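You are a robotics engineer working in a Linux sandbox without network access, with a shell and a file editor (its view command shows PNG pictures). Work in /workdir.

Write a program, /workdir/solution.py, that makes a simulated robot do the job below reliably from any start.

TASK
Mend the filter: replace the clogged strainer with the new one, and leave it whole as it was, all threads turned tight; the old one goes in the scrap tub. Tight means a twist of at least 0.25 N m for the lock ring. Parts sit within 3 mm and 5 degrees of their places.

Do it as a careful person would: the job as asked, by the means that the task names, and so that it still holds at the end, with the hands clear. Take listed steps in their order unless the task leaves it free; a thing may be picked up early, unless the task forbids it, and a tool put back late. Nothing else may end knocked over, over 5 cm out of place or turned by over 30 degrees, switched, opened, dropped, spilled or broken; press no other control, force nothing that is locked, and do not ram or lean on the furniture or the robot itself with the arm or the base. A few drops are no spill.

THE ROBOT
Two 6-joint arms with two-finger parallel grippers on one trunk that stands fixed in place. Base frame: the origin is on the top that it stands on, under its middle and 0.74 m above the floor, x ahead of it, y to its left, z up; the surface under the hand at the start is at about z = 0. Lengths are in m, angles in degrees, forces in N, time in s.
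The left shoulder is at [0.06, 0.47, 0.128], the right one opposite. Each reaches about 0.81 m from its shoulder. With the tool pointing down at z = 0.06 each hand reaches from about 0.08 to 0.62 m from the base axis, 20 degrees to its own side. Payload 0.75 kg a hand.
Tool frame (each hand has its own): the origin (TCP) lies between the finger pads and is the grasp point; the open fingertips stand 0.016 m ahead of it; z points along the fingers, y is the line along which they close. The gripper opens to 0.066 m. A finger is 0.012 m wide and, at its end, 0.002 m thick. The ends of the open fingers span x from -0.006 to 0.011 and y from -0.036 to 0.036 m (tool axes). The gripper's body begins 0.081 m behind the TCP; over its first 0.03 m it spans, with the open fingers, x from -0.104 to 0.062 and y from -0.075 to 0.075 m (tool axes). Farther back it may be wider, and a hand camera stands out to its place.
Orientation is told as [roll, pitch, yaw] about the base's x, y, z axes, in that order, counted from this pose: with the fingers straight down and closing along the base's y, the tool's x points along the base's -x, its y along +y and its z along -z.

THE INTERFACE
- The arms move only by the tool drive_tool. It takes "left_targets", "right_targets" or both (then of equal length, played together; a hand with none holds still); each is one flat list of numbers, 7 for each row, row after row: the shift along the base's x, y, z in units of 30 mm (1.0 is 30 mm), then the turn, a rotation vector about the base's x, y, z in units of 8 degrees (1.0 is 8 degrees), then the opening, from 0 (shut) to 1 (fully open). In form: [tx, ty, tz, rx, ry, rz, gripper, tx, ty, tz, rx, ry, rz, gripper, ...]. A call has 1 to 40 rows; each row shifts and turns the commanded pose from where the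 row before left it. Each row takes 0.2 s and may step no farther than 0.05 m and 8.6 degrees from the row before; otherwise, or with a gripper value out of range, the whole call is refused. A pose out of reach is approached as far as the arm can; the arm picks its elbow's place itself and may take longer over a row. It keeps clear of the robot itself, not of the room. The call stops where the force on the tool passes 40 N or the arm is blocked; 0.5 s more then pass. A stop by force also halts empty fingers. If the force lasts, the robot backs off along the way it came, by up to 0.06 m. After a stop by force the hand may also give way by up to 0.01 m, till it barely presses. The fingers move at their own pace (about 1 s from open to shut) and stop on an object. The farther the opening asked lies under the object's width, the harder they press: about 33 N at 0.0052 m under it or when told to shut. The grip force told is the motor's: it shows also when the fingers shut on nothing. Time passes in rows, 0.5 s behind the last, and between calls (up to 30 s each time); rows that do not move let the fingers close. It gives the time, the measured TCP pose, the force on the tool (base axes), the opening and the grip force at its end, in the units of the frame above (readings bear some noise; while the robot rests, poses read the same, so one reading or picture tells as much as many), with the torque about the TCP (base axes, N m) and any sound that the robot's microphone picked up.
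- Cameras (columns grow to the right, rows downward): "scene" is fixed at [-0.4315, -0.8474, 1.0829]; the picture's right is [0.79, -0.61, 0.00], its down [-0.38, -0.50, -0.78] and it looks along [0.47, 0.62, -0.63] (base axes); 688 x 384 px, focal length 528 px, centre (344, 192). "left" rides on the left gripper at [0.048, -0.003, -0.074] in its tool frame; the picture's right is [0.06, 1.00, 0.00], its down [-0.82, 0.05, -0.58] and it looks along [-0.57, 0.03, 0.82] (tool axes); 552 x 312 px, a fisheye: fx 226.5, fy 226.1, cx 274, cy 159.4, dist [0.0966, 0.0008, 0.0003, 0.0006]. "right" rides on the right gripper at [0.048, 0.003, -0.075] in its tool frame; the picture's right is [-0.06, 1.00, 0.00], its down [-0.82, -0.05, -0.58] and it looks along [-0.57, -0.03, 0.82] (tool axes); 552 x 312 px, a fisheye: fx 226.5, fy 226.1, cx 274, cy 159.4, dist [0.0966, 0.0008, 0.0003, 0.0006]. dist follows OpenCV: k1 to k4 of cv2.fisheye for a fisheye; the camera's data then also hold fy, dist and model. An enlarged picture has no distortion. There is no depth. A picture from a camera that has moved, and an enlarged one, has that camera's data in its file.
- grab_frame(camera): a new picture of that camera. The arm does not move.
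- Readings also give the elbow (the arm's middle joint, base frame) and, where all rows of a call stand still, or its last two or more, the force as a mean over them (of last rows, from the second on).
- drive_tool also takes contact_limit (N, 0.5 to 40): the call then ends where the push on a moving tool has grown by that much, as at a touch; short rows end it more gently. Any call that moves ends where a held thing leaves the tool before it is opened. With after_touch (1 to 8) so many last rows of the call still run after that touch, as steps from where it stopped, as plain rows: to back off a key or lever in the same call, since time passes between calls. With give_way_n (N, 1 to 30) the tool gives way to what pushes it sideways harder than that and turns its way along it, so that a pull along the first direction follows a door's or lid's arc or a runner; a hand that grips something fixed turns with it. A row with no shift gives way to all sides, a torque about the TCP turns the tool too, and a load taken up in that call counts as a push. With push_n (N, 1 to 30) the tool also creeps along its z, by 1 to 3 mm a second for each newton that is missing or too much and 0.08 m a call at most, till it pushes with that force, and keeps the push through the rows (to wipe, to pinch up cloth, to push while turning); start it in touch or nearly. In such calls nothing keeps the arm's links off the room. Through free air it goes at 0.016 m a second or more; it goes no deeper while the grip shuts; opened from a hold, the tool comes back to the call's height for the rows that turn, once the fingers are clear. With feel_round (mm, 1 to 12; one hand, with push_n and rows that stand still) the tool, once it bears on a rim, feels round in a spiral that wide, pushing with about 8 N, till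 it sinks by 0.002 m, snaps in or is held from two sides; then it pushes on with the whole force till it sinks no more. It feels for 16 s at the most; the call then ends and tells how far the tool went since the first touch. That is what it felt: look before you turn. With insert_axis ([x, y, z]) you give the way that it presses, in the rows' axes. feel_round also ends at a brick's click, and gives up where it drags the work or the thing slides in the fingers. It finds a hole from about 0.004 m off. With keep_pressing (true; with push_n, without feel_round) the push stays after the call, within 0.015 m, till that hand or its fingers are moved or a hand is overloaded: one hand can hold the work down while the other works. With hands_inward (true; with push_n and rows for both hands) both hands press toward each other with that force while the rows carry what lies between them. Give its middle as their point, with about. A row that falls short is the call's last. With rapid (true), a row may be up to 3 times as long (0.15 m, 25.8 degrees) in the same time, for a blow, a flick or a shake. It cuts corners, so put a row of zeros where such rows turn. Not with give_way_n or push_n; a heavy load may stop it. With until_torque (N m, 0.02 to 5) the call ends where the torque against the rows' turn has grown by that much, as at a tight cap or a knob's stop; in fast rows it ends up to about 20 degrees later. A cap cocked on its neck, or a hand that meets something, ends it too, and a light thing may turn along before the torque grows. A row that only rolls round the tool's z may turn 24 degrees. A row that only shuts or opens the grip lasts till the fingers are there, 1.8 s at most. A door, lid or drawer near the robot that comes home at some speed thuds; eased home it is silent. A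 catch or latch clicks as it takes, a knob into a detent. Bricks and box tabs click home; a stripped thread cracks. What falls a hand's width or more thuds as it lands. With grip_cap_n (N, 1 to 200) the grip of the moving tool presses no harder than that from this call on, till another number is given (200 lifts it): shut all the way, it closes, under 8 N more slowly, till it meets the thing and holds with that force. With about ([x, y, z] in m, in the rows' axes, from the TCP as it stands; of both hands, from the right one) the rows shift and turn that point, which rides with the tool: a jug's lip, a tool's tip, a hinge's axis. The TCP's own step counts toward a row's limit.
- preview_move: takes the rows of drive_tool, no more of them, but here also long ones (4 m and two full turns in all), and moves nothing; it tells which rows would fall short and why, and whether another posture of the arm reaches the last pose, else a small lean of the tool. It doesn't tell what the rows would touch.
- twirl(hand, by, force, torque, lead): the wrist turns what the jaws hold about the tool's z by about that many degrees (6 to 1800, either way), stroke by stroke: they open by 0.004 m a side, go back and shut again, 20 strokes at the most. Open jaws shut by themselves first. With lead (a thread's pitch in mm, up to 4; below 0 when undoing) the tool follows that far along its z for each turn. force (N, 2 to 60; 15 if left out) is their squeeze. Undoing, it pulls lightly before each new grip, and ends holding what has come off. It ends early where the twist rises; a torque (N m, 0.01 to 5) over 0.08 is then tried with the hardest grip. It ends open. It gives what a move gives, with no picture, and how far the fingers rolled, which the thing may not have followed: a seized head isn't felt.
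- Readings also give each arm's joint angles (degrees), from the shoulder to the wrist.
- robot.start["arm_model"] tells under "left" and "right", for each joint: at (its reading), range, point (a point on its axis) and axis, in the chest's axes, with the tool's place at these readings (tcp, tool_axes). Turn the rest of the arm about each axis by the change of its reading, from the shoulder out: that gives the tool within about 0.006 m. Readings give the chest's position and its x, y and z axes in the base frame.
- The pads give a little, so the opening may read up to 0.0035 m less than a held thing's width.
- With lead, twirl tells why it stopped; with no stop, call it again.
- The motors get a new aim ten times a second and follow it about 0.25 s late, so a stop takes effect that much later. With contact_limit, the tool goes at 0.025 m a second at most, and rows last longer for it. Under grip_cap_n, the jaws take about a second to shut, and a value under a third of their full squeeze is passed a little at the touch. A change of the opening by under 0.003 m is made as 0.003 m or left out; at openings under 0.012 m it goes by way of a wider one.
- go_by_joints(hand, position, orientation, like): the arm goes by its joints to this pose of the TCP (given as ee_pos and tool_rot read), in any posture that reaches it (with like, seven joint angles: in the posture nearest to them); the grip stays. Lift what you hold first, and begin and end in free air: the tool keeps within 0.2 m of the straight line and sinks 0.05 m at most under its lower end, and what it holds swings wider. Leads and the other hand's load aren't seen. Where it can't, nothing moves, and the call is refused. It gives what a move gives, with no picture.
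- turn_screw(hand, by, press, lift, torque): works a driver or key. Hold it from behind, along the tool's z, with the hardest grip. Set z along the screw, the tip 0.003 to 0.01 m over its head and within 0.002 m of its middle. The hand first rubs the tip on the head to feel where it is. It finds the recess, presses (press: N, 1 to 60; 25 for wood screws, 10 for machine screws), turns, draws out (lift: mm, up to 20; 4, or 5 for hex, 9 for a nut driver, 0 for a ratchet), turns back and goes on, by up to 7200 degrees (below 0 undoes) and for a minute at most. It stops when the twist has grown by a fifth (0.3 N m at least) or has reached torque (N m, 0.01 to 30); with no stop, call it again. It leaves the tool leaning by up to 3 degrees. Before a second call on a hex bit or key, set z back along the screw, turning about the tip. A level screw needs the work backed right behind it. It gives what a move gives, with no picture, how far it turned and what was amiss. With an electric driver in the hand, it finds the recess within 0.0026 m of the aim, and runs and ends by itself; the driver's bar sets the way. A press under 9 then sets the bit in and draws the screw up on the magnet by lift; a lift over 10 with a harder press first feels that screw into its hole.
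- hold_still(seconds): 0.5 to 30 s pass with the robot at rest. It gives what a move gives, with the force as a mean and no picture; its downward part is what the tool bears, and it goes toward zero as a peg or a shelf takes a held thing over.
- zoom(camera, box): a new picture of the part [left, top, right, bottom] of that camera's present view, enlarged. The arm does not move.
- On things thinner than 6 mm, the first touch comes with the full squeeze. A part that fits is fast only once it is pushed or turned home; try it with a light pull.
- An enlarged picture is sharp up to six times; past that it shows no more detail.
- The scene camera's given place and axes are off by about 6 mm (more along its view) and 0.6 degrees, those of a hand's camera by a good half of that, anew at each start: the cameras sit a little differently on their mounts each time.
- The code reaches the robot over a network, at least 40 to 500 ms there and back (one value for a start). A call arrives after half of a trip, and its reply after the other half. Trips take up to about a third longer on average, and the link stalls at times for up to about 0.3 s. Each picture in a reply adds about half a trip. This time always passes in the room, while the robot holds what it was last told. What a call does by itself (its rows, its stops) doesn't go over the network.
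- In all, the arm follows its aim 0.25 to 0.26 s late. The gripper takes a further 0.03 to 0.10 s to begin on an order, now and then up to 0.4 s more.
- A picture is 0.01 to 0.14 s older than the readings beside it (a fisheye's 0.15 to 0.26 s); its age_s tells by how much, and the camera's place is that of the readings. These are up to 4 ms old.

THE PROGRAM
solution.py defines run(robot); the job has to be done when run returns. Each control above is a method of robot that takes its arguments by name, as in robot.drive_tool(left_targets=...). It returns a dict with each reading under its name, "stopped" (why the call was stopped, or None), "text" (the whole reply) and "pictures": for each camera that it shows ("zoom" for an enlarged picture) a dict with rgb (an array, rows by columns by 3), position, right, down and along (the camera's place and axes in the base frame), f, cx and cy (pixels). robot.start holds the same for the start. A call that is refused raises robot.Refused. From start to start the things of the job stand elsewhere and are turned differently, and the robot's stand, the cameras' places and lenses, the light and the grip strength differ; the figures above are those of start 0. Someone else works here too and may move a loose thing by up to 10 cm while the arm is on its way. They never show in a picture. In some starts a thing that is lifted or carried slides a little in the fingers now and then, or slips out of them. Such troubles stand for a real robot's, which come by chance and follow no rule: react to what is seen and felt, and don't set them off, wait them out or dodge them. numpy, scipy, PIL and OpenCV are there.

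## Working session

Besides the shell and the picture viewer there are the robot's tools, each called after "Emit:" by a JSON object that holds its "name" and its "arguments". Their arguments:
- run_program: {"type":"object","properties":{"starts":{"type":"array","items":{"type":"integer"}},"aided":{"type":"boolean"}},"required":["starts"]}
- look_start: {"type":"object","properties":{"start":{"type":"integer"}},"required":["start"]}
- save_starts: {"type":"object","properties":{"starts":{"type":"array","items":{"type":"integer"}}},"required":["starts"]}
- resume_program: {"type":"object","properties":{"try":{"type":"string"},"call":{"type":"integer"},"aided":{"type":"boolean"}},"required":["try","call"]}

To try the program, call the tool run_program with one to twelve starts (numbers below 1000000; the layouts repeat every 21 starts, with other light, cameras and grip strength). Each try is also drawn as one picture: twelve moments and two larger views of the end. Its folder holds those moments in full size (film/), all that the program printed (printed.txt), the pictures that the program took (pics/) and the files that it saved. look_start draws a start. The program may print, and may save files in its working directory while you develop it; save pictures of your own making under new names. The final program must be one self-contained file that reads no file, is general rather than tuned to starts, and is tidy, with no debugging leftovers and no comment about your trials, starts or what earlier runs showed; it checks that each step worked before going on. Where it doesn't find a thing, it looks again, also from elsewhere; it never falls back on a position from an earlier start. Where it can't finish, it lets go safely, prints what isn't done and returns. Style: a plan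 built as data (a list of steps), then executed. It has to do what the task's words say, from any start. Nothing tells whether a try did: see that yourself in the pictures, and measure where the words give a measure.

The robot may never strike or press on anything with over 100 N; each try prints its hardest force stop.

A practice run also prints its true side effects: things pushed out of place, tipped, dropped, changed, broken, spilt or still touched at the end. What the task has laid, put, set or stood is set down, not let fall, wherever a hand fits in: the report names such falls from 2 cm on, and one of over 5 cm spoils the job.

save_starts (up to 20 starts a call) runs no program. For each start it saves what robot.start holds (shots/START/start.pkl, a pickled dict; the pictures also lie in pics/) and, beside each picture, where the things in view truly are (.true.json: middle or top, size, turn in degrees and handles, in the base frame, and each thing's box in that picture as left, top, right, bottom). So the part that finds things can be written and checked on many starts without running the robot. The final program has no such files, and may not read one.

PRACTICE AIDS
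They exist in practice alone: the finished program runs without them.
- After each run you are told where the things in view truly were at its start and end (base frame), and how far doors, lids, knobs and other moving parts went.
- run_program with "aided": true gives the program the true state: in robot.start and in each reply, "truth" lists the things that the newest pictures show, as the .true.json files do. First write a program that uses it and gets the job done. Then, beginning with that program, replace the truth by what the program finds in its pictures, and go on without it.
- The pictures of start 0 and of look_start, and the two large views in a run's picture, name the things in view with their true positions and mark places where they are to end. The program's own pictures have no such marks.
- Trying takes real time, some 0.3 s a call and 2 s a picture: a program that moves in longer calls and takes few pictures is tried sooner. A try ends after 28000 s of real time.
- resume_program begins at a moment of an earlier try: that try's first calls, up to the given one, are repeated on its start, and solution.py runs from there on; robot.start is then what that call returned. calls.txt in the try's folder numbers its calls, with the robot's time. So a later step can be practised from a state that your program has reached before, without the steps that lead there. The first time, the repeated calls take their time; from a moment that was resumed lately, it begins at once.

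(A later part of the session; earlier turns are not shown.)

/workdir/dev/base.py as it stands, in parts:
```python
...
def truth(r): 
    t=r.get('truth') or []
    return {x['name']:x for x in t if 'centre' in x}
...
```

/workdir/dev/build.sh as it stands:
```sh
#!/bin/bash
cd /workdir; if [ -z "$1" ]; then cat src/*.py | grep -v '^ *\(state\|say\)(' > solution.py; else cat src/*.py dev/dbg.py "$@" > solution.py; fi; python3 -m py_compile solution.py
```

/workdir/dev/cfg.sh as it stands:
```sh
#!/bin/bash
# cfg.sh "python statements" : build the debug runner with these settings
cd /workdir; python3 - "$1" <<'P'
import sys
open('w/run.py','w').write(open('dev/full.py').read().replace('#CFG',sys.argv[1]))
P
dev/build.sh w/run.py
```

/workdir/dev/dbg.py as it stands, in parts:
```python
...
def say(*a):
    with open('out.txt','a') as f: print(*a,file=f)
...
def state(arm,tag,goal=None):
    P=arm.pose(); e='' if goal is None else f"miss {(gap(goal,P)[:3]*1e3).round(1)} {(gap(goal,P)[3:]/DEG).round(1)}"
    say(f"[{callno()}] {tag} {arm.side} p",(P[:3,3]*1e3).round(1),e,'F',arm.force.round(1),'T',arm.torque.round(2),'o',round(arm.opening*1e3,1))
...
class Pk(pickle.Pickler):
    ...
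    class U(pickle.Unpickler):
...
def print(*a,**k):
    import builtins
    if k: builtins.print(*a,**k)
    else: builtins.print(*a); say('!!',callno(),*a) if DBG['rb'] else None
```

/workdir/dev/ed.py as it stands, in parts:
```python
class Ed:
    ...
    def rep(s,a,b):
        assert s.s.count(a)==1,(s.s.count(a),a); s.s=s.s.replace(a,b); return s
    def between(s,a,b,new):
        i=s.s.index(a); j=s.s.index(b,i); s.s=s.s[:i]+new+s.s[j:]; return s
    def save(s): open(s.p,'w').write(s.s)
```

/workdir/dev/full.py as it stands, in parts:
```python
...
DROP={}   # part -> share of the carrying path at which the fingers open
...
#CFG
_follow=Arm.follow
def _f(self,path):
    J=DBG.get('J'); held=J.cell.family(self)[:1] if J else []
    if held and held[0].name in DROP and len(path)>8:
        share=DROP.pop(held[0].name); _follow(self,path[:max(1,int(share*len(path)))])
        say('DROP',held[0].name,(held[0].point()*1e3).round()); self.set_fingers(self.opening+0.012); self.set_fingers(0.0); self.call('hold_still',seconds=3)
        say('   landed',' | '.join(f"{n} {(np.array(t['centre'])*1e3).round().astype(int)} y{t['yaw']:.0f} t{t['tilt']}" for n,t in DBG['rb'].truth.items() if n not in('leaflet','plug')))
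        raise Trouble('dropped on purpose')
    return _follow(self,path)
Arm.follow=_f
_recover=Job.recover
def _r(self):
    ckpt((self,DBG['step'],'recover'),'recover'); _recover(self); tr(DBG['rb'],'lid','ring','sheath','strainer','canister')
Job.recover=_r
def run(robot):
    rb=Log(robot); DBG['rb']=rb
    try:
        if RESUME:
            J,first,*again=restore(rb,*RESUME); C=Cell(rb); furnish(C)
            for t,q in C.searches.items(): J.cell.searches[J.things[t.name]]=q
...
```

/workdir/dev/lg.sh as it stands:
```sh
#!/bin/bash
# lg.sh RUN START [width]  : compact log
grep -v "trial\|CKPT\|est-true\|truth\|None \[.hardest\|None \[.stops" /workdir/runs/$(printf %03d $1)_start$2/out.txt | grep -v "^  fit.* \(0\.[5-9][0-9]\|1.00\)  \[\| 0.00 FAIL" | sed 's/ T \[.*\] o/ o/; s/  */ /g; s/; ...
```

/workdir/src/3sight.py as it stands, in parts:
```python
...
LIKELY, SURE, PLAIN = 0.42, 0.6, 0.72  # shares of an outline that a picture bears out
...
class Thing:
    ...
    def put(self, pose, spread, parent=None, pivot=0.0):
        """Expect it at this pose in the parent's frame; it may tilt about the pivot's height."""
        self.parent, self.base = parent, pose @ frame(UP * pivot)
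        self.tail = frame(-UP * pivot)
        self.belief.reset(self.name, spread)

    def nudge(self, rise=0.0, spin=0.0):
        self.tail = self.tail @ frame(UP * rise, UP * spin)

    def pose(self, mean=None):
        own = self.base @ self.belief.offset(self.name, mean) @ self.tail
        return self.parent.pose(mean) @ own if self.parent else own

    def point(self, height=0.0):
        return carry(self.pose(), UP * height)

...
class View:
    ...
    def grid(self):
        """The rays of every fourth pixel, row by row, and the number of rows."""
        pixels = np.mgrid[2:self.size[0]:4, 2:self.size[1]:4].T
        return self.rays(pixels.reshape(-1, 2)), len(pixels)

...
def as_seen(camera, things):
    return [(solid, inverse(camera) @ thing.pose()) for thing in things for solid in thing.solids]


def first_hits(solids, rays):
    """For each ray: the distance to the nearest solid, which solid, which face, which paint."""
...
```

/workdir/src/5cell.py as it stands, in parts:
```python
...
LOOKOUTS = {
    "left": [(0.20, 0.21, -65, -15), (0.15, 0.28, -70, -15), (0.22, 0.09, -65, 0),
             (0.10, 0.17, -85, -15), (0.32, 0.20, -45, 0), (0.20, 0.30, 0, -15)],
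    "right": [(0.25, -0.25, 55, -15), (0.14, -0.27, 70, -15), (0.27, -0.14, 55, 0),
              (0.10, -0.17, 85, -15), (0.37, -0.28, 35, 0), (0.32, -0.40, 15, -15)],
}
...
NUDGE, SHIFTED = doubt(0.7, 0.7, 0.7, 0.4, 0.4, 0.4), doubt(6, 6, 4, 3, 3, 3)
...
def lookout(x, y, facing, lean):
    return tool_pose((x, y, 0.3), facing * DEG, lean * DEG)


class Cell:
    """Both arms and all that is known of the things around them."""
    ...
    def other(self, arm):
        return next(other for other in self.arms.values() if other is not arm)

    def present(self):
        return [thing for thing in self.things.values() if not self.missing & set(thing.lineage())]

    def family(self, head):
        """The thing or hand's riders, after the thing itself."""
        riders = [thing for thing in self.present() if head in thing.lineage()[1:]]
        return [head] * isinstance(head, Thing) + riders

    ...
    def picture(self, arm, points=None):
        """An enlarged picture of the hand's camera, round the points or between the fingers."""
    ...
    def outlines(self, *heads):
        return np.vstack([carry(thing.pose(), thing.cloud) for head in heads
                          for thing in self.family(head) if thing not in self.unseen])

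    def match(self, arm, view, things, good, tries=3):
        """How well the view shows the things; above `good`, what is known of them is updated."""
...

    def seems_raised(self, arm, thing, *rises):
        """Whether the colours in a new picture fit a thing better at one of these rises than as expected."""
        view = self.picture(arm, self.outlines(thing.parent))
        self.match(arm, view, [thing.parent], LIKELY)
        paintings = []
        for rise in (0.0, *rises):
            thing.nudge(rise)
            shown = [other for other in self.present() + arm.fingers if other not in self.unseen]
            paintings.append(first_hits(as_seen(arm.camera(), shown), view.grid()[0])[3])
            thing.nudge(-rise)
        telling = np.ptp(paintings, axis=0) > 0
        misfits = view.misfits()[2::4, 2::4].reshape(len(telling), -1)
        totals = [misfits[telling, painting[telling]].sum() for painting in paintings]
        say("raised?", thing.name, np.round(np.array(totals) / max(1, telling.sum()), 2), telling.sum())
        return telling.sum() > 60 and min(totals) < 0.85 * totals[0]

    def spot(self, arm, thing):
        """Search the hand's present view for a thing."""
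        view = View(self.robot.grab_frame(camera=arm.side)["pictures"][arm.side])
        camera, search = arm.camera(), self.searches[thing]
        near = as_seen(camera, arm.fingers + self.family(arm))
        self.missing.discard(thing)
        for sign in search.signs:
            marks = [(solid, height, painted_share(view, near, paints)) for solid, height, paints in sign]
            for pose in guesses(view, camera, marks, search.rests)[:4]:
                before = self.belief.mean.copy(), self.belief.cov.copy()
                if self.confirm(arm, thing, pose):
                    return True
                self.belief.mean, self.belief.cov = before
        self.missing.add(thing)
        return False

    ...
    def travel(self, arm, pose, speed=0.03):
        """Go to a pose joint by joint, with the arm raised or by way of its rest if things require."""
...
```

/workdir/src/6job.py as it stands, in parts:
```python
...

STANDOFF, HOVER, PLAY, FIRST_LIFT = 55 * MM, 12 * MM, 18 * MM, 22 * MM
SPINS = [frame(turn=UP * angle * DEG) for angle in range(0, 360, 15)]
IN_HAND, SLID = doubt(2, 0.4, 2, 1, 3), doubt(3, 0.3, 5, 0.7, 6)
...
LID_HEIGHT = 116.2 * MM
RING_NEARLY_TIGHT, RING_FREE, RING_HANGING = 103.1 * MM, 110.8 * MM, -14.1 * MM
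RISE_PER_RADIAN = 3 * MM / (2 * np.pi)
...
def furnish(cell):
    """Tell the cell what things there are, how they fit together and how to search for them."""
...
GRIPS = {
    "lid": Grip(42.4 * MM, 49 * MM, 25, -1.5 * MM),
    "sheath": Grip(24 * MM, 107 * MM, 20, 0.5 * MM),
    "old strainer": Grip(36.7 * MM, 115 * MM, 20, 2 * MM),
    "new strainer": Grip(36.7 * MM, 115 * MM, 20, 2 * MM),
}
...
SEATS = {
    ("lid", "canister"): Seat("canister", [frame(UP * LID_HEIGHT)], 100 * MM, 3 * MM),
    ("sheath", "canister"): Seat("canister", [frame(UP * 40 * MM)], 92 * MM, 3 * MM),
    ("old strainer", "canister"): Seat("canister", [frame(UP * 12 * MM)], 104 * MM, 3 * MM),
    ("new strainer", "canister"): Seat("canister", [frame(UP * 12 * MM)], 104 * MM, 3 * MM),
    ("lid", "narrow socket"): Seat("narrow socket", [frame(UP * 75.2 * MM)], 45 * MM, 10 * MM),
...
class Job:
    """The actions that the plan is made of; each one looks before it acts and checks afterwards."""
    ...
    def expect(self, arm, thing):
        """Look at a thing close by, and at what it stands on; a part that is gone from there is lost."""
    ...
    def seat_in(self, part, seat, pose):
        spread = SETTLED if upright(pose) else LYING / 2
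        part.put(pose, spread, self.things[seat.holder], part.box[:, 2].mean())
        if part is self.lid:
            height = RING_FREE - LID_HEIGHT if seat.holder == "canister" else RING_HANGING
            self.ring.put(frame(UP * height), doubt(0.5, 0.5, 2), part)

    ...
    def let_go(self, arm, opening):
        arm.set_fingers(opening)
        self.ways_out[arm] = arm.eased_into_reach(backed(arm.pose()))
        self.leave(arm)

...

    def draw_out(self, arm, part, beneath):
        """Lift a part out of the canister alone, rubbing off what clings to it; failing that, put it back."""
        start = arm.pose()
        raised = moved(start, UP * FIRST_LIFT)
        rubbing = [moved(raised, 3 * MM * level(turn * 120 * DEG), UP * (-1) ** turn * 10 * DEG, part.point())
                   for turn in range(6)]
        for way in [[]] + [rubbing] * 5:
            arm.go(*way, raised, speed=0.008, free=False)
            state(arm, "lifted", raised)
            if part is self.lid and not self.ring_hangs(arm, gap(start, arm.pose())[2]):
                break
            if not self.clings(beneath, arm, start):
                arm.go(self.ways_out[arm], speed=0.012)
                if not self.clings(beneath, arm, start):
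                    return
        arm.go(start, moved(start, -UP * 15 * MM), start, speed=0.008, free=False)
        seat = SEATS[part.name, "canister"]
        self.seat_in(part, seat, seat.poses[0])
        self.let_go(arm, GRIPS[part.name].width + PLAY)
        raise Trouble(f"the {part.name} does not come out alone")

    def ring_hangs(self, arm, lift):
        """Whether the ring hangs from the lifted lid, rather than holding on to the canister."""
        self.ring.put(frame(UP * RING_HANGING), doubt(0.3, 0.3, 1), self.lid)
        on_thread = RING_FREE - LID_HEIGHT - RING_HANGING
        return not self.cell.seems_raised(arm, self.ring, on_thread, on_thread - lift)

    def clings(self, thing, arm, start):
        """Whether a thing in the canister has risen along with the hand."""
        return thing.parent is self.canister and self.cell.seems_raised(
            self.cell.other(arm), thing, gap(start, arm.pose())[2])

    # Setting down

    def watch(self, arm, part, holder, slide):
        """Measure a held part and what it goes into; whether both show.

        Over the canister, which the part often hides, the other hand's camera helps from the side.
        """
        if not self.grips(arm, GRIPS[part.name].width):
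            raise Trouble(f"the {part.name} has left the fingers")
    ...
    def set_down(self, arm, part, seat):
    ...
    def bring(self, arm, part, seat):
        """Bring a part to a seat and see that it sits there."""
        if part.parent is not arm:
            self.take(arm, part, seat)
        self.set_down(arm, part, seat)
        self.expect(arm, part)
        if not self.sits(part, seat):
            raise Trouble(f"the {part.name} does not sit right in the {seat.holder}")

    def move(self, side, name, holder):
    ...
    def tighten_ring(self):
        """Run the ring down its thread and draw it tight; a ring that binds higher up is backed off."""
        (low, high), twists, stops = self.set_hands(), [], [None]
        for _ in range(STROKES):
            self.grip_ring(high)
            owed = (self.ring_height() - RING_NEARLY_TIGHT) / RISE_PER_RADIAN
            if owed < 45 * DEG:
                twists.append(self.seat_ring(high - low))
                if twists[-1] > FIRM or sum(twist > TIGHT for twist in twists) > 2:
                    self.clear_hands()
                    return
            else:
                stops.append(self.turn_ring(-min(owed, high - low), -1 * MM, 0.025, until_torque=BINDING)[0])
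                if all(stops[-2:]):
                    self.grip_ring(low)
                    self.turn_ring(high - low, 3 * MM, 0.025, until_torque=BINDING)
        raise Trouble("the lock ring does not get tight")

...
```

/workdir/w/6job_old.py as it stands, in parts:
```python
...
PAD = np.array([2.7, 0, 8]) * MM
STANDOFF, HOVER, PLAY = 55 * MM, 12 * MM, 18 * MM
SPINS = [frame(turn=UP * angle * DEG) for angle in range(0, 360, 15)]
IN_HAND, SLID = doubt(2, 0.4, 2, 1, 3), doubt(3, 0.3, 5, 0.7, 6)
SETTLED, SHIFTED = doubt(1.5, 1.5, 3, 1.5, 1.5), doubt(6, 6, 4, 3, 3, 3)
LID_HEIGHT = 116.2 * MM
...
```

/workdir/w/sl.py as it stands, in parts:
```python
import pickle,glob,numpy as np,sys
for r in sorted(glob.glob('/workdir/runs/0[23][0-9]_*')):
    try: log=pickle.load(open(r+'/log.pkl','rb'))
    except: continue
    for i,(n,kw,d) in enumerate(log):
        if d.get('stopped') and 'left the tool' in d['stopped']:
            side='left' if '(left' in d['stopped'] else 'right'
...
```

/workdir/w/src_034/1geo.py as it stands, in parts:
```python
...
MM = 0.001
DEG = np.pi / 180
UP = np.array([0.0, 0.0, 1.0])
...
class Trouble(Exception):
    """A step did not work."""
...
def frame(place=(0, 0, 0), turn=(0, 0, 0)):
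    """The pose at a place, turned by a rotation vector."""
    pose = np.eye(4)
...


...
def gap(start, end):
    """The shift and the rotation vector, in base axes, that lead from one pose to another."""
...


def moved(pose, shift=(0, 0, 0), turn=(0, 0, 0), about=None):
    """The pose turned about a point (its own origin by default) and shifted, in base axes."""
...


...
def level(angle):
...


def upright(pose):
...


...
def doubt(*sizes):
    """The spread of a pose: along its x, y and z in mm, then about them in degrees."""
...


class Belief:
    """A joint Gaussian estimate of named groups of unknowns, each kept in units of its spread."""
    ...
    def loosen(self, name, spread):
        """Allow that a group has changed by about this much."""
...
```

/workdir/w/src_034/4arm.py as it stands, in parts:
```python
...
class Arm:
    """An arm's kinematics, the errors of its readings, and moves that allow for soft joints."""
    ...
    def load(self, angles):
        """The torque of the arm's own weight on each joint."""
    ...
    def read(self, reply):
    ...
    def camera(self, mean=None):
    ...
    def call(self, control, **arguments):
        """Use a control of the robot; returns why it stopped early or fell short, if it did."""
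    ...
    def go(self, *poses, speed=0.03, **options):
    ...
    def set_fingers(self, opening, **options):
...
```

View /workdir/w/a.png

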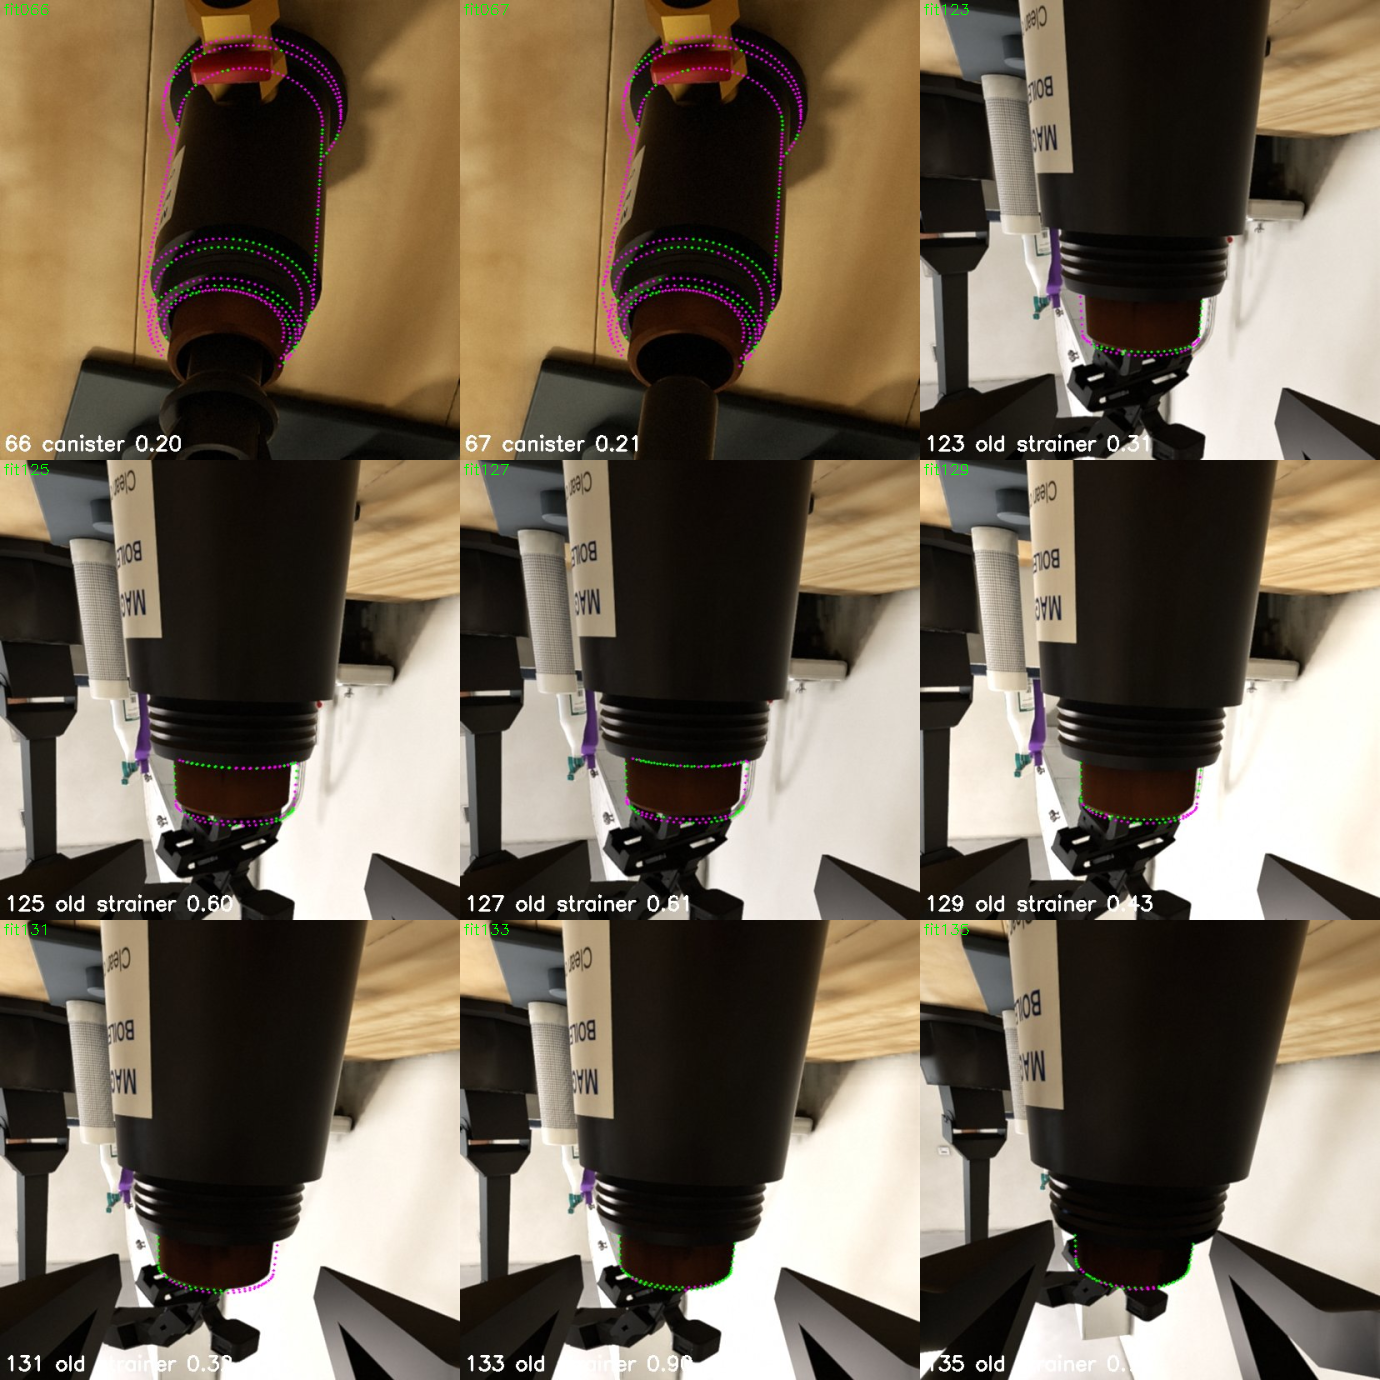

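```bash
cd /workdir/dev; python3 - <<'P'
from ed import Ed
e=Ed('6job.py')
e.rep('''STANDOFF, HOVER, PLAY, FIRST_LIFT = 55 * MM, 12 * MM, 18 * MM, 22 * MM
''','''STANDOFF, HOVER, PLAY = 55 * MM, 12 * MM, 18 * MM
FIRST_LIFT, FIRST_TWIST = 30 * MM, 15 * DEG
TOO_HEAVY = 7.5  # N: more than the lid weighs, less than the whole filter
''').rep('103.1 * MM','103.4 * MM')
e.between('    def draw_out(','    # Setting down','''    def draw_out(self, arm, part, beneath):
        """Lift a part out of the canister alone, rubbing off what clings to it; failing that, put it back.

        The lid turns anticlockwise as it rises, since a ring rubbed the other way catches its thread.
        """
        start = arm.pose()
        raised = moved(start, UP * FIRST_LIFT, UP * FIRST_TWIST * (part is self.lid), part.point())
        rubbing = [moved(raised, 3 * MM * level(turn * 120 * DEG), UP * (-1) ** turn * 10 * DEG, part.point())
                   for turn in range(6)]
        for way in [[]] + [rubbing] * 5:
            arm.go(*way, raised, speed=0.008, free=False)
            state(arm, "lifted", raised)
            if part is self.lid and self.ring_holds_on(arm, start):
                break
            if not self.clings(beneath, arm, start):
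                arm.go(self.ways_out[arm], speed=0.012)
                if not self.clings(beneath, arm, start):
                    return
        arm.go(start, moved(start, -UP * 15 * MM), start, speed=0.008, free=False)
        seat = SEATS[part.name, "canister"]
        self.seat_in(part, seat, seat.poses[0])
        self.let_go(arm, GRIPS[part.name].width + PLAY)
        raise Trouble(f"the {part.name} does not come out alone")

    def ring_holds_on(self, arm, start):
        """Whether the canister has come up with the lid, or the magnet alone while the ring stayed down."""
        self.ring.put(frame(UP * RING_HANGING), doubt(0.3, 0.3, 1), self.lid)
        left_behind = RING_FREE - LID_HEIGHT - RING_HANGING - gap(start, arm.pose())[2]
        return -arm.force[2] > TOO_HEAVY or self.cell.seems_raised(arm, self.ring, left_behind)

    def clings(self, thing, arm, start):
        """Whether a thing in the canister has risen along with the hand."""
        self.belief.loosen("canister", SHIFTED / 3)
        return thing.parent is self.canister and self.cell.seems_raised(
            self.cell.other(arm), thing, gap(start, arm.pose())[2])

''')
e.rep('''        self.set_down(arm, part, seat)
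        self.expect(arm, part)
''','''        self.set_down(arm, part, seat)
        if not upright(arm.pose()):
            self.cell.travel(arm, lookout(*LOOKOUTS[arm.side][0]))
        self.expect(arm, part)
''')
e.rep("            if owed < 45 * DEG:\n","            if twists or owed < 45 * DEG:\n")
e.save()
e=Ed('5cell.py')
e.between('    def seems_raised(','    def spot(','''    def seems_raised(self, arm, thing, rise):
        """Whether the colours in a new picture fit a thing better at this rise than where it is expected."""
        view = self.picture(arm, self.outlines(thing.parent))
        self.match(arm, view, [thing.parent], LIKELY)
        shown, paintings = [other for other in self.present() + arm.fingers if other not in self.unseen], []
        for step in (rise, -rise):
            paintings.append(first_hits(as_seen(arm.camera(), shown), view.grid()[0])[3])
            thing.nudge(step)
        telling = paintings[0] != paintings[1]
        misfits = view.misfits()[2::4, 2::4].reshape(len(telling), -1)
        expected, raised = (misfits[telling, painting[telling]].sum() for painting in paintings)
        say("raised?", thing.name, np.round(np.array([expected, raised]) / max(1, telling.sum()), 2), telling.sum())
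        return telling.sum() > 60 and raised < 0.85 * expected

''').save()
P
cd ..; python3 - <<'P'
s=open('dev/full.py').read()
s=s.replace('''_follow=Arm.follow
def _f(self,path):
    J=DBG.get('J'); held=J.cell.family(self)[:1] if J else []
    if held and held[0].name in DROP and len(path)>8:
        share=DROP.pop(held[0].name); _follow(self,path[:max(1,int(share*len(path)))])
        say('DROP',held[0].name,(held[0].point()*1e3).round()); self.set_fingers(self.opening+0.012); self.set_fingers(0.0); self.call('hold_still',seconds=3)
        say('   landed',' | '.join(f"{n} {(np.array(t['centre'])*1e3).round().astype(int)} y{t['yaw']:.0f} t{t['tilt']}" for n,t in DBG['rb'].truth.items() if n not in('leaflet','plug')))
        raise Trouble('dropped on purpose')
    return _follow(self,path)
Arm.follow=_f
''','''_follow=Arm.follow
def _drop(self,part):
    say('DROP',part.name,(part.point()*1e3).round()); self.set_fingers(self.opening+0.012); self.set_fingers(0.0); self.call('hold_still',seconds=3); DBG['rb'].grab_frame(camera='scene')
    say('   landed',' | '.join(f"{n} {(np.array(t['centre'])*1e3).round().astype(int)} y{t['yaw']:.0f} t{t['tilt']}" for n,t in DBG['rb'].truth.items() if n not in('leaflet','plug')))
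    raise Trouble('dropped on purpose')
def _f(self,path):
    J=DBG.get('J'); held=J.cell.family(self)[:1] if J else []
    if held and 0<DROP.get(held[0].name,0)<=1 and len(path)>8:
        share=DROP.pop(held[0].name); _follow(self,path[:max(1,int(share*len(path)))]); _drop(self,held[0])
    return _follow(self,path)
Arm.follow=_f
_leave=Job.leave
def _l(self,arm):
    held=self.cell.family(arm)[:1]
    if held and DROP.get(held[0].name,0)>1 and arm in self.ways_out and self.ways_out[arm][2,3]-arm.pose()[2,3]>0.03:
        arm.go(moved(arm.pose(),UP*MM*DROP.pop(held[0].name),(0.1,0.05,0)),speed=0.015,free=False); _drop(self,held[0])
    _leave(self,arm)
Job.leave=_l
''')
open('dev/full.py','w').write(s)
P
grep CKPT runs/036_start26/out.txt | tr '\n' ' '; grep CKPT runs/036_start37/out.txt | tr '\n' ' '; dev/cfg.sh 'RESUME=(36,22,37);DROP={"new strainer":45}'
```

```text
CKPT  call 0 CKPT  call 22 CKPT  call 164 CKPT  call 196 CKPT  call 238 CKPT  call 277 CKPT  call 313 CKPT  call 350 CKPT  call 480 CKPT  call 482 CKPT  call 0 CKPT  call 22 CKPT recover call 161 CKPT recover call 225 CKPT recover call 314 CKPT recover call 376 
```

Emit:
{"name": "resume_program", "arguments": {"try": "036_start37", "call": 22, "aided": true}}

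```text
start 37: the program ran to its end; ended at 23 s after 0 calls; force stops 0; side effects: none; picture: runs/040_start37/film.png
truly, at the start (base frame, m): filter canister middle [0.223, 0.004, 0.058], turned -92.0 degrees; strainer middle [0.287, -0.189, 0.069], turned -40.0 degrees; filter lid middle [0.223, 0.004, 0.136], turned -92.0 degrees; lock ring middle [0.223, 0.004, 0.112], turned -92.0 degrees; red magnet middle [0.223, 0.004, 0.111], turned -92.0 degrees; scrap tub top [0.224, 0.221, 0.004], turned -83.0 degrees; leaflet middle [0.455, 0.38, 0.133], turned -101.0 degrees; scrap tub middle [0.224, 0.221, 0.025], turned -83.0 degrees; service board middle [0.266, -0.255, 0.027], turned -89.0 degrees
truly, at the end (base frame, m): filter canister middle [0.223, 0.004, 0.058], turned -92.0 degrees; strainer middle [0.287, -0.189, 0.069], turned -40.0 degrees; filter lid middle [0.223, 0.004, 0.136], turned -92.0 degrees; lock ring middle [0.223, 0.004, 0.112], turned -92.0 degrees; red magnet middle [0.223, 0.004, 0.111], turned -92.0 degrees; scrap tub top [0.224, 0.221, 0.004], turned -83.0 degrees; service board middle [0.266, -0.255, 0.027], turned -89.0 degrees; scrap tub middle [0.224, 0.221, 0.025], turned -83.0 degrees; leaflet middle [0.455, 0.38, 0.133], turned -101.0 degrees
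CRASH
```

```bash
cd /workdir; tail -12 runs/040_start37/out.txt; ls runs/036_start37/ck*; grep -n "FIRST_TWIST\|ring_holds_on\|twists or" src/6job.py
```

```text
  File "solution.py", line 1875, in run
    J,first,*again=restore(rb,*RESUME); C=Cell(rb); furnish(C)
                                          ~~~~^^^^
  File "solution.py", line 939, in __init__
    self.arms.update({side: Arm(robot, self.belief, side, self.arms) for side in ("left", "right")})
                            ~~~^^^^^^^^^^^^^^^^^^^^^^^^^^^^^^^^^^^^^
  File "solution.py", line 657, in __init__
    self.lens = View(robot.start["pictures"][side])
                     ~~~~~~~~~~~~~~~~~~~~~~~^^^^^^
KeyError: 'left'

!! 22 CRASH
runs/036_start37/ck0.pkl
runs/036_start37/ck136.pkl
runs/036_start37/ck161.pkl
runs/036_start37/ck22.pkl
runs/036_start37/ck225.pkl
runs/036_start37/ck314.pkl
runs/036_start37/ck376.pkl
6:FIRST_LIFT, FIRST_TWIST = 30 * MM, 15 * DEG
299:        raised = moved(start, UP * FIRST_LIFT, UP * FIRST_TWIST * (part is self.lid), part.point())
305:            if part is self.lid and self.ring_holds_on(arm, start):
317:    def ring_holds_on(self, arm, start):
514:            if twists or owed < 45 * DEG:
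```

```bash
cd /workdir; python3 - <<'P'
s=open('dev/full.py').read()
s=s.replace("C=Cell(rb); furnish(C)","C=Cell.__new__(Cell); C.belief,C.things,C.searches,C.missing=Belief(),{},{},set(); furnish(C)")
open('dev/full.py','w').write(s)
P
dev/cfg.sh 'RESUME=(36,22,37);DROP={"new strainer":45}'
```

```text
(no output)
```

Emit:
{"name": "resume_program", "arguments": {"try": "036_start37", "call": 22, "aided": true}}

```text
start 37: the program ran to its end; ended at 427 s after 240 calls; force stops 0; side effects: mf strainer is still touched; picture: runs/041_start37/film.png
truly, at the start (base frame, m): filter canister middle [0.223, 0.004, 0.058], turned -92.0 degrees; strainer middle [0.287, -0.189, 0.069], turned -40.0 degrees; filter lid middle [0.223, 0.004, 0.136], turned -92.0 degrees; lock ring middle [0.223, 0.004, 0.112], turned -92.0 degrees; red magnet middle [0.223, 0.004, 0.111], turned -92.0 degrees; scrap tub top [0.224, 0.221, 0.004], turned -83.0 degrees; leaflet middle [0.455, 0.38, 0.133], turned -101.0 degrees; scrap tub middle [0.224, 0.221, 0.025], turned -83.0 degrees; service board middle [0.266, -0.255, 0.027], turned -89.0 degrees
truly, at the end (base frame, m): filter canister middle [0.218, 0.005, 0.058], turned -91.0 degrees; strainer middle [0.285, -0.184, 0.114], turned -41.0 degrees; magnet sheath middle [0.325, -0.194, 0.064], turned 179.0 degrees; filter lid middle [0.328, -0.314, 0.094], turned -136.0 degrees; lock ring middle [0.327, -0.314, 0.071], turned -98.0 degrees; red magnet middle [0.328, -0.314, 0.07], turned -136.0 degrees; clogged strainer middle [0.224, 0.227, 0.023], turned -173.0 degrees; scrap tub top [0.224, 0.221, 0.004], turned -83.0 degrees; service board middle [0.266, -0.255, 0.027], turned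 -89.0 degrees; scrap tub middle [0.224, 0.221, 0.025], turned -83.0 degrees; leaflet middle [0.455, 0.38, 0.133], turned -101.0 degrees
CRASH
```

```bash
cd /workdir; tail -14 runs/041_start37/out.txt | cut -c1-160; grep "lifted\|raised\|CKPT" runs/041_start37/out.txt | cut -c1-150
```

```text
    self.take(arm, part, seat)
    ~~~~~~~~~^^^^^^^^^^^^^^^^^
  File "solution.py", line 1419, in take
    self.leave(arm)
    ~~~~~~~~~~^^^^^
  File "solution.py", line 1864, in _l
    arm.go(moved(arm.pose(),UP*MM*DROP.pop(held[0].name),(0.1,0.05,0)),speed=0.015,free=False); _drop(self,held[0])
                                                                                                ~~~~~^^^^^^^^^^^^^^
  File "solution.py", line 1851, in _drop
    say('DROP',part.name,(part.point()*1e3).round()); self.set_fingers(self.opening+0.012); self.set_fingers(0.0); self.call('hold_still',seconds=3); DBG['rb'].
                                                      ^^^^^^^^^^^^^^^^
AttributeError: 'Job' object has no attribute 'set_fingers'

!! 262 CRASH
CKPT  call 22
[150] lifted right p [228.7   2.8 196.2] miss [-0.3 -0.2 -6.9] [-0.9  0.1 -0.1] F [-1.  -3.6 -4. ] T [ 0.01 -0.05 -0.06] o 41.8
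raised? ring [0.3  0.87] 1103
raised? sheath [0.71 0.62] 3
raised? sheath [0.15 0.27] 823
CKPT  call 172
[188] lifted right p [228.    4.7 183.7] miss [ 0.6  1.6 -0.8] [ 0.4 -0.1 -0.1] F [-0.2 -0.2 -2.8] T [0.03 0.   0.05] o 23.4
raised? old strainer [0.15 0.62] 708
raised? old strainer [0.19 0.64] 1073
CKPT  call 209
CKPT  call 250
```

```bash
cd /workdir; sed -i 's/free=False); _drop(self,held\[0\])/free=False); _drop(arm,held[0])/' dev/full.py; tail -3 runs/041_start37/calls.txt | cut -c1-100; dev/cfg.sh 'RESUME=(41,250,37);DROP={"new strainer":45,"sheath":55};STOP=6'
```

```text
260 424.2 s drive_tool
261 425.8 s drive_tool
262 427.3 s drive_tool
```

Emit:
{"name": "resume_program", "arguments": {"try": "041_start37", "call": 250, "aided": true}}

```text
start 37: the program ran to its end; ended at 754 s after 263 calls; force stops 1, the hardest at 43 N; side effects: none; picture: runs/042_start37/film.png
truly, at the start (base frame, m): filter canister middle [0.223, 0.004, 0.058], turned -92.0 degrees; strainer middle [0.287, -0.189, 0.069], turned -40.0 degrees; filter lid middle [0.223, 0.004, 0.136], turned -92.0 degrees; lock ring middle [0.223, 0.004, 0.112], turned -92.0 degrees; red magnet middle [0.223, 0.004, 0.111], turned -92.0 degrees; scrap tub top [0.224, 0.221, 0.004], turned -83.0 degrees; leaflet middle [0.455, 0.38, 0.133], turned -101.0 degrees; scrap tub middle [0.224, 0.221, 0.025], turned -83.0 degrees; service board middle [0.266, -0.255, 0.027], turned -89.0 degrees
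truly, at the end (base frame, m): filter canister middle [0.218, 0.005, 0.058], turned -91.0 degrees; strainer middle [0.218, 0.004, 0.072], turned 32.0 degrees; magnet sheath middle [0.578, -0.005, 0.015], turned -93.0 degrees; filter lid middle [0.327, -0.312, 0.094], turned -135.0 degrees; lock ring middle [0.327, -0.313, 0.071], turned -98.0 degrees; red magnet middle [0.327, -0.312, 0.07], turned -135.0 degrees; clogged strainer middle [0.223, 0.228, 0.023], turned -173.0 degrees; scrap tub top [0.224, 0.221, 0.004], turned -83.0 degrees; service board middle [0.265, -0.254, 0.027], turned -89.0 degrees; scrap tub middle [0.224, 0.221, 0.025], turned -83.0 degrees; leaflet middle [0.51, 0.353, 0.133], turned -82.0 degrees
Trying to put the new strainer in: dropped on purpose
Trying to put the sheath back: dropped on purpose
Trying to put the sheath back: the left arm was stopped: stopped in row 24 (left hand): the force on the tool passed its limit at 43 N (the readings are from after the stop); the commanded pose is now the measured one
Trying to put the sheath back: the sheath is not where it was
Trying to put the sheath back: no way to hold the sheath
Trying to put the sheath back: no way to hold the sheath
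GAVE UP 5
```

```bash
cd /workdir; dev/lg.sh 42 37 210 | grep -v "^\[.*rise\|hover" | head -70
```

```text
== 4 put the new strainer in call 250
[260] reached right p [ 292.5 -192.7 132.6] miss [-0.3 0.1 -0.7] [ 0.1 -0.1 -0. ] F [ 0.1 -0.6 0.1] o 54.8
DROP new strainer [ 287. -183. 55.]
 landed filter canister [218 5 58] y-91 t0 | strainer [ 282 -178 69] y-43 t0 | filter lid [ 328 -314 94] y-136 t0 | lock ring [ 327 -314 71] y-98 t0 | red magnet [ 328 -314 70] y-136 t0 | service board [ 266 -2
!! 266 Trying to put the new strainer in: dropped on purpose
 fit6 c285 L new strainer 0.11 FAIL [0. 0. 0.] [0. 0.] 0.6s
 fit7 c287 R new strainer 0.33 FAIL [0. 0. 0.] [0. 0.] 1.3s
[298] reached right p [ 287.2 -182.8 134.1] miss [ 0.2 -0.7 0.6] [ 0.2 0.1 -0.3] F [-0.3 0.5 1.7] o 54.8
[319] release [ 0.5 -1.1 1.7] right p [226.6 2.7 136.8] F [0.1 1.1 1.2] o 35.2
== 5 put the sheath back call 322
[335] reached right p [ 330. -199.1 125. ] miss [ 0.1 0.2 -0.1] [-0.2 -0.2 -0.1] F [2.8 2.9 0.2] o 41.6
DROP sheath [ 322. -186. 64.]
 landed filter canister [218 5 58] y-91 t0 | strainer [218 4 72] y32 t0 | filter lid [ 327 -312 94] y-135 t0 | lock ring [ 327 -313 71] y-98 t0 | red magnet [ 327 -312 70] y-135 t0 | service board [ 265 -254 27
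!! 341 Trying to put the sheath back: dropped on purpose
 fit46 c361 L sheath 0.19 FAIL [0. 0. 0.] [0. 0.] 0.7s
 fit47 c364 R sheath 0.13 FAIL [0. 0. 0.] [0. 0.] 0.7s
 fit48 c366 R sheath 0.09 FAIL [0. 0. 0.] [0. 0.] 1.0s
 fit49 c367 R sheath 0.15 FAIL [0. 0. 0.] [0. 0.] 1.0s
 fit50 c368 R sheath 0.59 FAIL [0. 0. 0.] [0. 0.] 1.1s
 fit51 c369 R sheath 0.40 FAIL [0. 0. 0.] [0. 0.] 1.0s
 fit52 c372 R sheath 0.50 FAIL [0. 0. 0.] [0. 0.] 1.1s
 fit53 c373 R sheath 0.11 FAIL [0. 0. 0.] [0. 0.] 1.0s
 fit54 c374 R sheath 0.15 FAIL [0. 0. 0.] [0. 0.] 1.0s
 fit55 c375 R sheath 0.44 FAIL [0. 0. 0.] [0. 0.] 0.9s
 fit56 c378 R sheath 0.12 FAIL [0. 0. 0.] [0. 0.] 1.0s
 fit57 c379 R sheath 0.09 FAIL [0. 0. 0.] [0. 0.] 1.2s
 fit58 c380 R sheath 0.09 FAIL [0. 0. 0.] [0. 0.] 1.0s
 fit59 c381 R sheath 0.48 FAIL [0. 0. 0.] [0. 0.] 0.6s
 fit60 c385 R sheath 0.16 FAIL [0. 0. 0.] [0. 0.] 0.7s
 fit61 c386 R sheath 0.46 FAIL [0. 0. 0.] [0. 0.] 0.9s
 # 393 drive_tool stopped in row 24 (left hand): the force on the tool passed its limit at 43 N (the readings are from after the stop)
!! 393 Trying to put the sheath back: the left arm was stopped: stopped in row 24 (left hand): the force on the tool passed its limit at 43 N (the readings are from after the stop)
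 fit65 c411 R sheath 0.21 FAIL [0. 0. 0.] [0. 0.] 1.1s
 fit66 c413 R sheath 0.04 FAIL [0. 0. 0.] [0. 0.] 1.1s
 fit67 c414 R sheath 0.12 FAIL [0. 0. 0.] [0. 0.] 1.1s
 fit68 c415 R sheath 0.51 FAIL [0. 0. 0.] [0. 0.] 0.8s
 fit69 c416 R sheath 0.29 FAIL [0. 0. 0.] [0. 0.] 0.9s
 fit70 c419 R sheath 0.09 FAIL [0. 0. 0.] [0. 0.] 1.1s
 fit71 c420 R sheath 0.12 FAIL [0. 0. 0.] [0. 0.] 1.0s
 fit72 c421 R sheath 0.37 FAIL [0. 0. 0.] [0. 0.] 0.9s
 fit73 c422 R sheath 0.47 FAIL [0. 0. 0.] [0. 0.] 0.9s
 fit74 c425 R sheath 0.26 FAIL [0. 0. 0.] [0. 0.] 1.2s
 fit75 c426 R sheath 0.14 FAIL [0. 0. 0.] [0. 0.] 1.1s
 fit76 c427 R sheath 0.12 FAIL [0. 0. 0.] [0. 0.] 0.8s
 fit77 c428 R sheath 0.54 FAIL [0. 0. 0.] [0. 0.] 0.5s
 fit78 c432 R sheath 0.21 FAIL [0. 0. 0.] [0. 0.] 0.7s
 fit79 c433 R sheath 0.29 FAIL [0. 0. 0.] [0. 0.] 0.8s
 fit80 c434 R sheath 0.49 FAIL [0. 0. 0.] [0. 0.] 0.9s
 fit81 c435 R sheath 0.41 FAIL [0. 0. 0.] [0. 0.] 1.0s
 fit82 c439 R sheath 0.16 FAIL [0. 0. 0.] [0. 0.] 0.7s
 fit83 c440 R sheath 0.22 FAIL [0. 0. 0.] [0. 0.] 0.8s
 fit84 c441 R sheath 0.09 FAIL [0. 0. 0.] [0. 0.] 0.9s
 fit85 c442 R sheath 0.12 FAIL [0. 0. 0.] [0. 0.] 0.9s
 fit86 c446 R sheath 0.13 FAIL [0. 0. 0.] [0. 0.] 1.0s
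 fit87 c447 R sheath 0.43 FAIL [0. 0. 0.] [0. 0.] 0.2s
 fit88 c448 R sheath 0.31 FAIL [0. 0. 0.] [0. 0.] 1.0s
 fit89 c449 R sheath 0.28 FAIL [0. 0. 0.] [0. 0.] 0.6s
 fit91 c459 L sheath 0.19 FAIL [0. 0. 0.] [0. 0.] 1.2s
 fit92 c460 L sheath 0.23 FAIL [0. 0. 0.] [0. 0.] 1.1s
!! 460 Trying to put the sheath back: the sheath is not where it was
 fit96 c480 R sheath 0.44 FAIL [0. 0. 0.] [0. 0.] 0.7s
 fit97 c481 R sheath 0.24 FAIL [0. 0. 0.] [0. 0.] 0.5s
 fit98 c482 R sheath 0.09 FAIL [0. 0. 0.] [0. 0.] 1.0s
 fit99 c483 R sheath 0.12 FAIL [0. 0. 0.] [0. 0.] 1.0s
 fit100 c486 R sheath 0.33 FAIL [0. 0. 0.] [0. 0.] 0.7s
 fit101 c487 R sheath 0.09 FAIL [0. 0. 0.] [0. 0.] 1.0s
 fit102 c488 R sheath 0.14 FAIL [0. 0. 0.] [0. 0.] 0.9s
!! 492 Trying to put the sheath back: no way to hold the sheath
!! 513 Trying to put the sheath back: no way to hold the sheath
!! 513 GAVE UP 5
```

View /workdir/runs/042_start37/film.png

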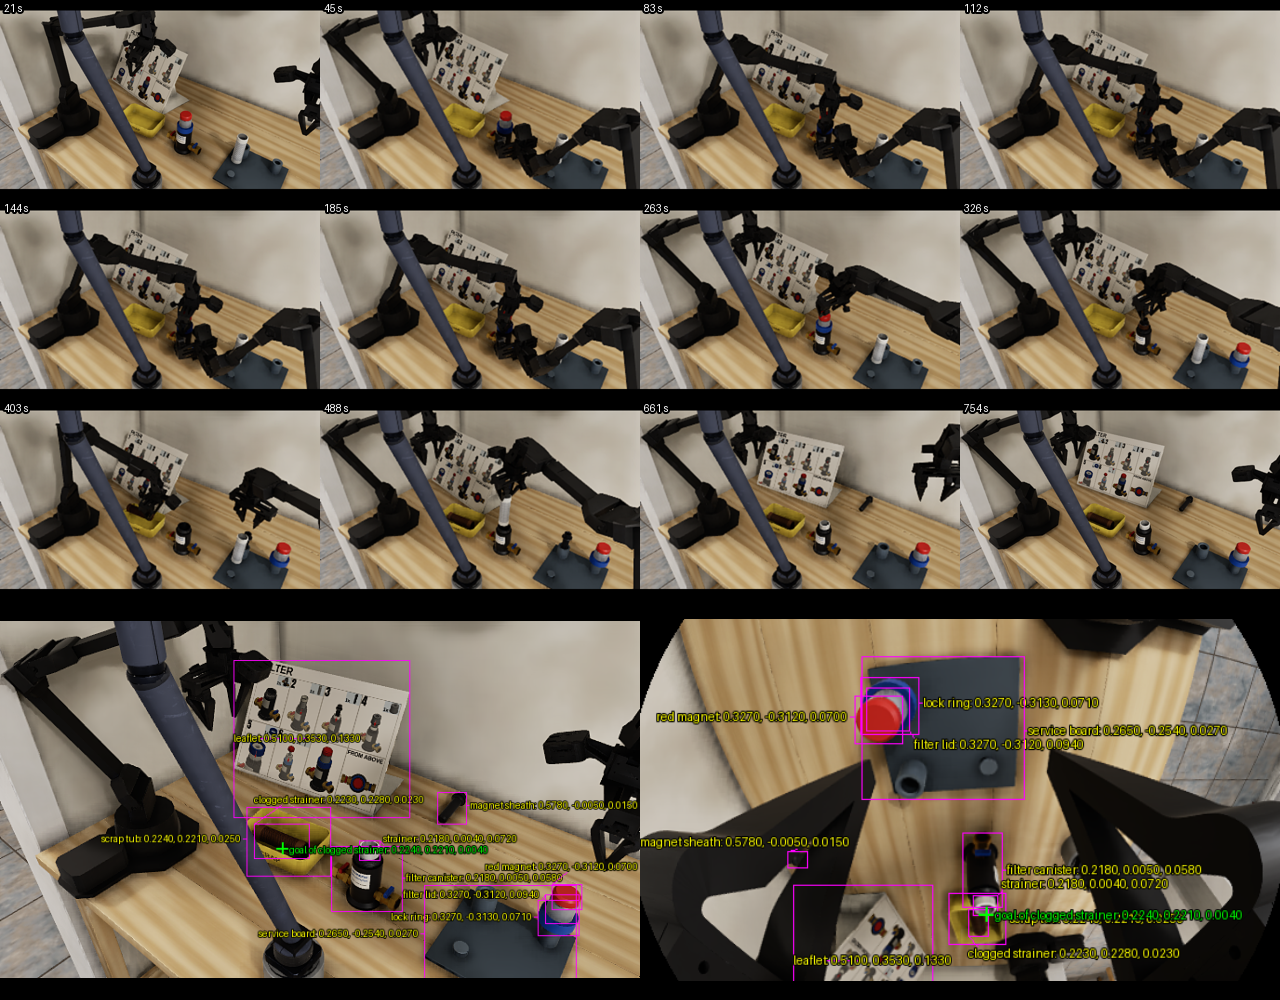

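```bash
cd /workdir; python3 w/sl.py | tail -1 | cut -c1-150; cat > w/lf.py <<'P'
import pickle,glob,json,numpy as np
np.set_printoptions(precision=3,suppress=True)
log=pickle.load(open('/workdir/runs/042_start37/log.pkl','rb'))
for i in range(139,145):
    n,kw,d=log[i]; print(i+250,n,d.get('left_ee_pos'),d.get('left_tool_rot'),d.get('left_elbow'),d.get('left_force'))
for s in range(21):
    f=glob.glob(f'/workdir/shots/{s}/pics/*scene*.true.json')
    if f:
        T=json.load(open(f[0])); T=T if isinstance(T,list) else T.get('things',T)
        L=[t for t in T if t['name']=='leaflet'][0]; U=[t for t in T if t['name']=='scrap tub' and 'centre' in t][0]
        print(s,L['centre'],L.get('size'),L['yaw'],L.get('tilt'),'tub',U['centre'][:2],U['yaw'])
P
python3 w/lf.py
```

```text
036_start24 320 grip at 319 t 527.0 527.0 529.5 z 0.1313 0.1313 0.1874 rows 6 stopped in row 6 ( open 0.0 1.7
389 drive_tool [0.1903, 0.3354, 0.2997] [-2.7, 0.2, -86.8] [-0.008, 0.536, 0.4192] [1.3, -2.4, 1.7]
390 preview_move None None None None
391 drive_tool [0.1902, 0.3355, 0.2993] [-2.7, 0.3, -86.8] [-0.008, 0.536, 0.4192] [1.9, -1.4, 1.3]
392 preview_move None None None None
393 drive_tool [0.5346, 0.1482, 0.1744] [-19.1, -1.5, 29.7] [0.242, 0.3591, 0.3469] [4.2, -2.1, 2.3]
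394 hold_still [0.5343, 0.1486, 0.1741] [-18.9, -1.5, 29.6] [0.242, 0.3591, 0.3469] [7.0, -3.9, 2.4]
0 [0.365, 0.337, 0.133] [0.42, 0.193, 0.265] -90.0 0 tub [0.116, 0.257] -95.0
1 [0.514, 0.375, 0.133] [0.42, 0.193, 0.265] -103.0 0 tub [0.221, 0.273] -81.0
2 [0.574, 0.426, 0.133] [0.42, 0.193, 0.265] -99.0 0 tub [0.273, 0.308] -94.0
3 [0.436, 0.415, 0.133] [0.42, 0.193, 0.265] -81.0 0 tub [0.169, 0.248] -82.0
4 [0.469, 0.374, 0.133] [0.42, 0.193, 0.265] -97.0 0 tub [0.217, 0.269] -105.0
5 [0.516, 0.407, 0.133] [0.42, 0.193, 0.265] -75.0 0 tub [0.27, 0.314] -81.0
6 [0.403, 0.369, 0.133] [0.42, 0.193, 0.265] -89.0 0 tub [0.122, 0.223] -89.0
7 [0.449, 0.373, 0.133] [0.42, 0.193, 0.265] -103.0 0 tub [0.214, 0.261] -83.0
8 [0.598, 0.413, 0.133] [0.42, 0.193, 0.265] -90.0 0 tub [0.27, 0.298] -108.0
9 [0.491, 0.416, 0.133] [0.42, 0.193, 0.265] -93.0 0 tub [0.263, 0.296] -85.0
10 [0.351, 0.317, 0.133] [0.42, 0.193, 0.265] -87.0 0 tub [0.118, 0.206] -88.0
11 [0.438, 0.342, 0.133] [0.42, 0.193, 0.265] -106.0 0 tub [0.169, 0.239] -98.0
12 [0.425, 0.358, 0.133] [0.42, 0.193, 0.265] -96.0 0 tub [0.163, 0.283] -85.0
13 [0.393, 0.355, 0.133] [0.42, 0.193, 0.265] -89.0 0 tub [0.114, 0.243] -97.0
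14 [0.479, 0.426, 0.133] [0.42, 0.193, 0.265] -108.0 0 tub [0.214, 0.304] -72.0
15 [0.552, 0.379, 0.133] [0.42, 0.193, 0.265] -106.0 0 tub [0.274, 0.298] -96.0
16 [0.455, 0.38, 0.133] [0.42, 0.193, 0.265] -101.0 0 tub [0.224, 0.221] -83.0
17 [0.448, 0.344, 0.133] [0.42, 0.193, 0.265] -98.0 0 tub [0.21, 0.265] -115.0
18 [0.444, 0.383, 0.133] [0.42, 0.193, 0.265] -100.0 0 tub [0.213, 0.219] -79.0
19 [0.46, 0.421, 0.133] [0.42, 0.193, 0.265] -98.0 0 tub [0.168, 0.271] -84.0
```

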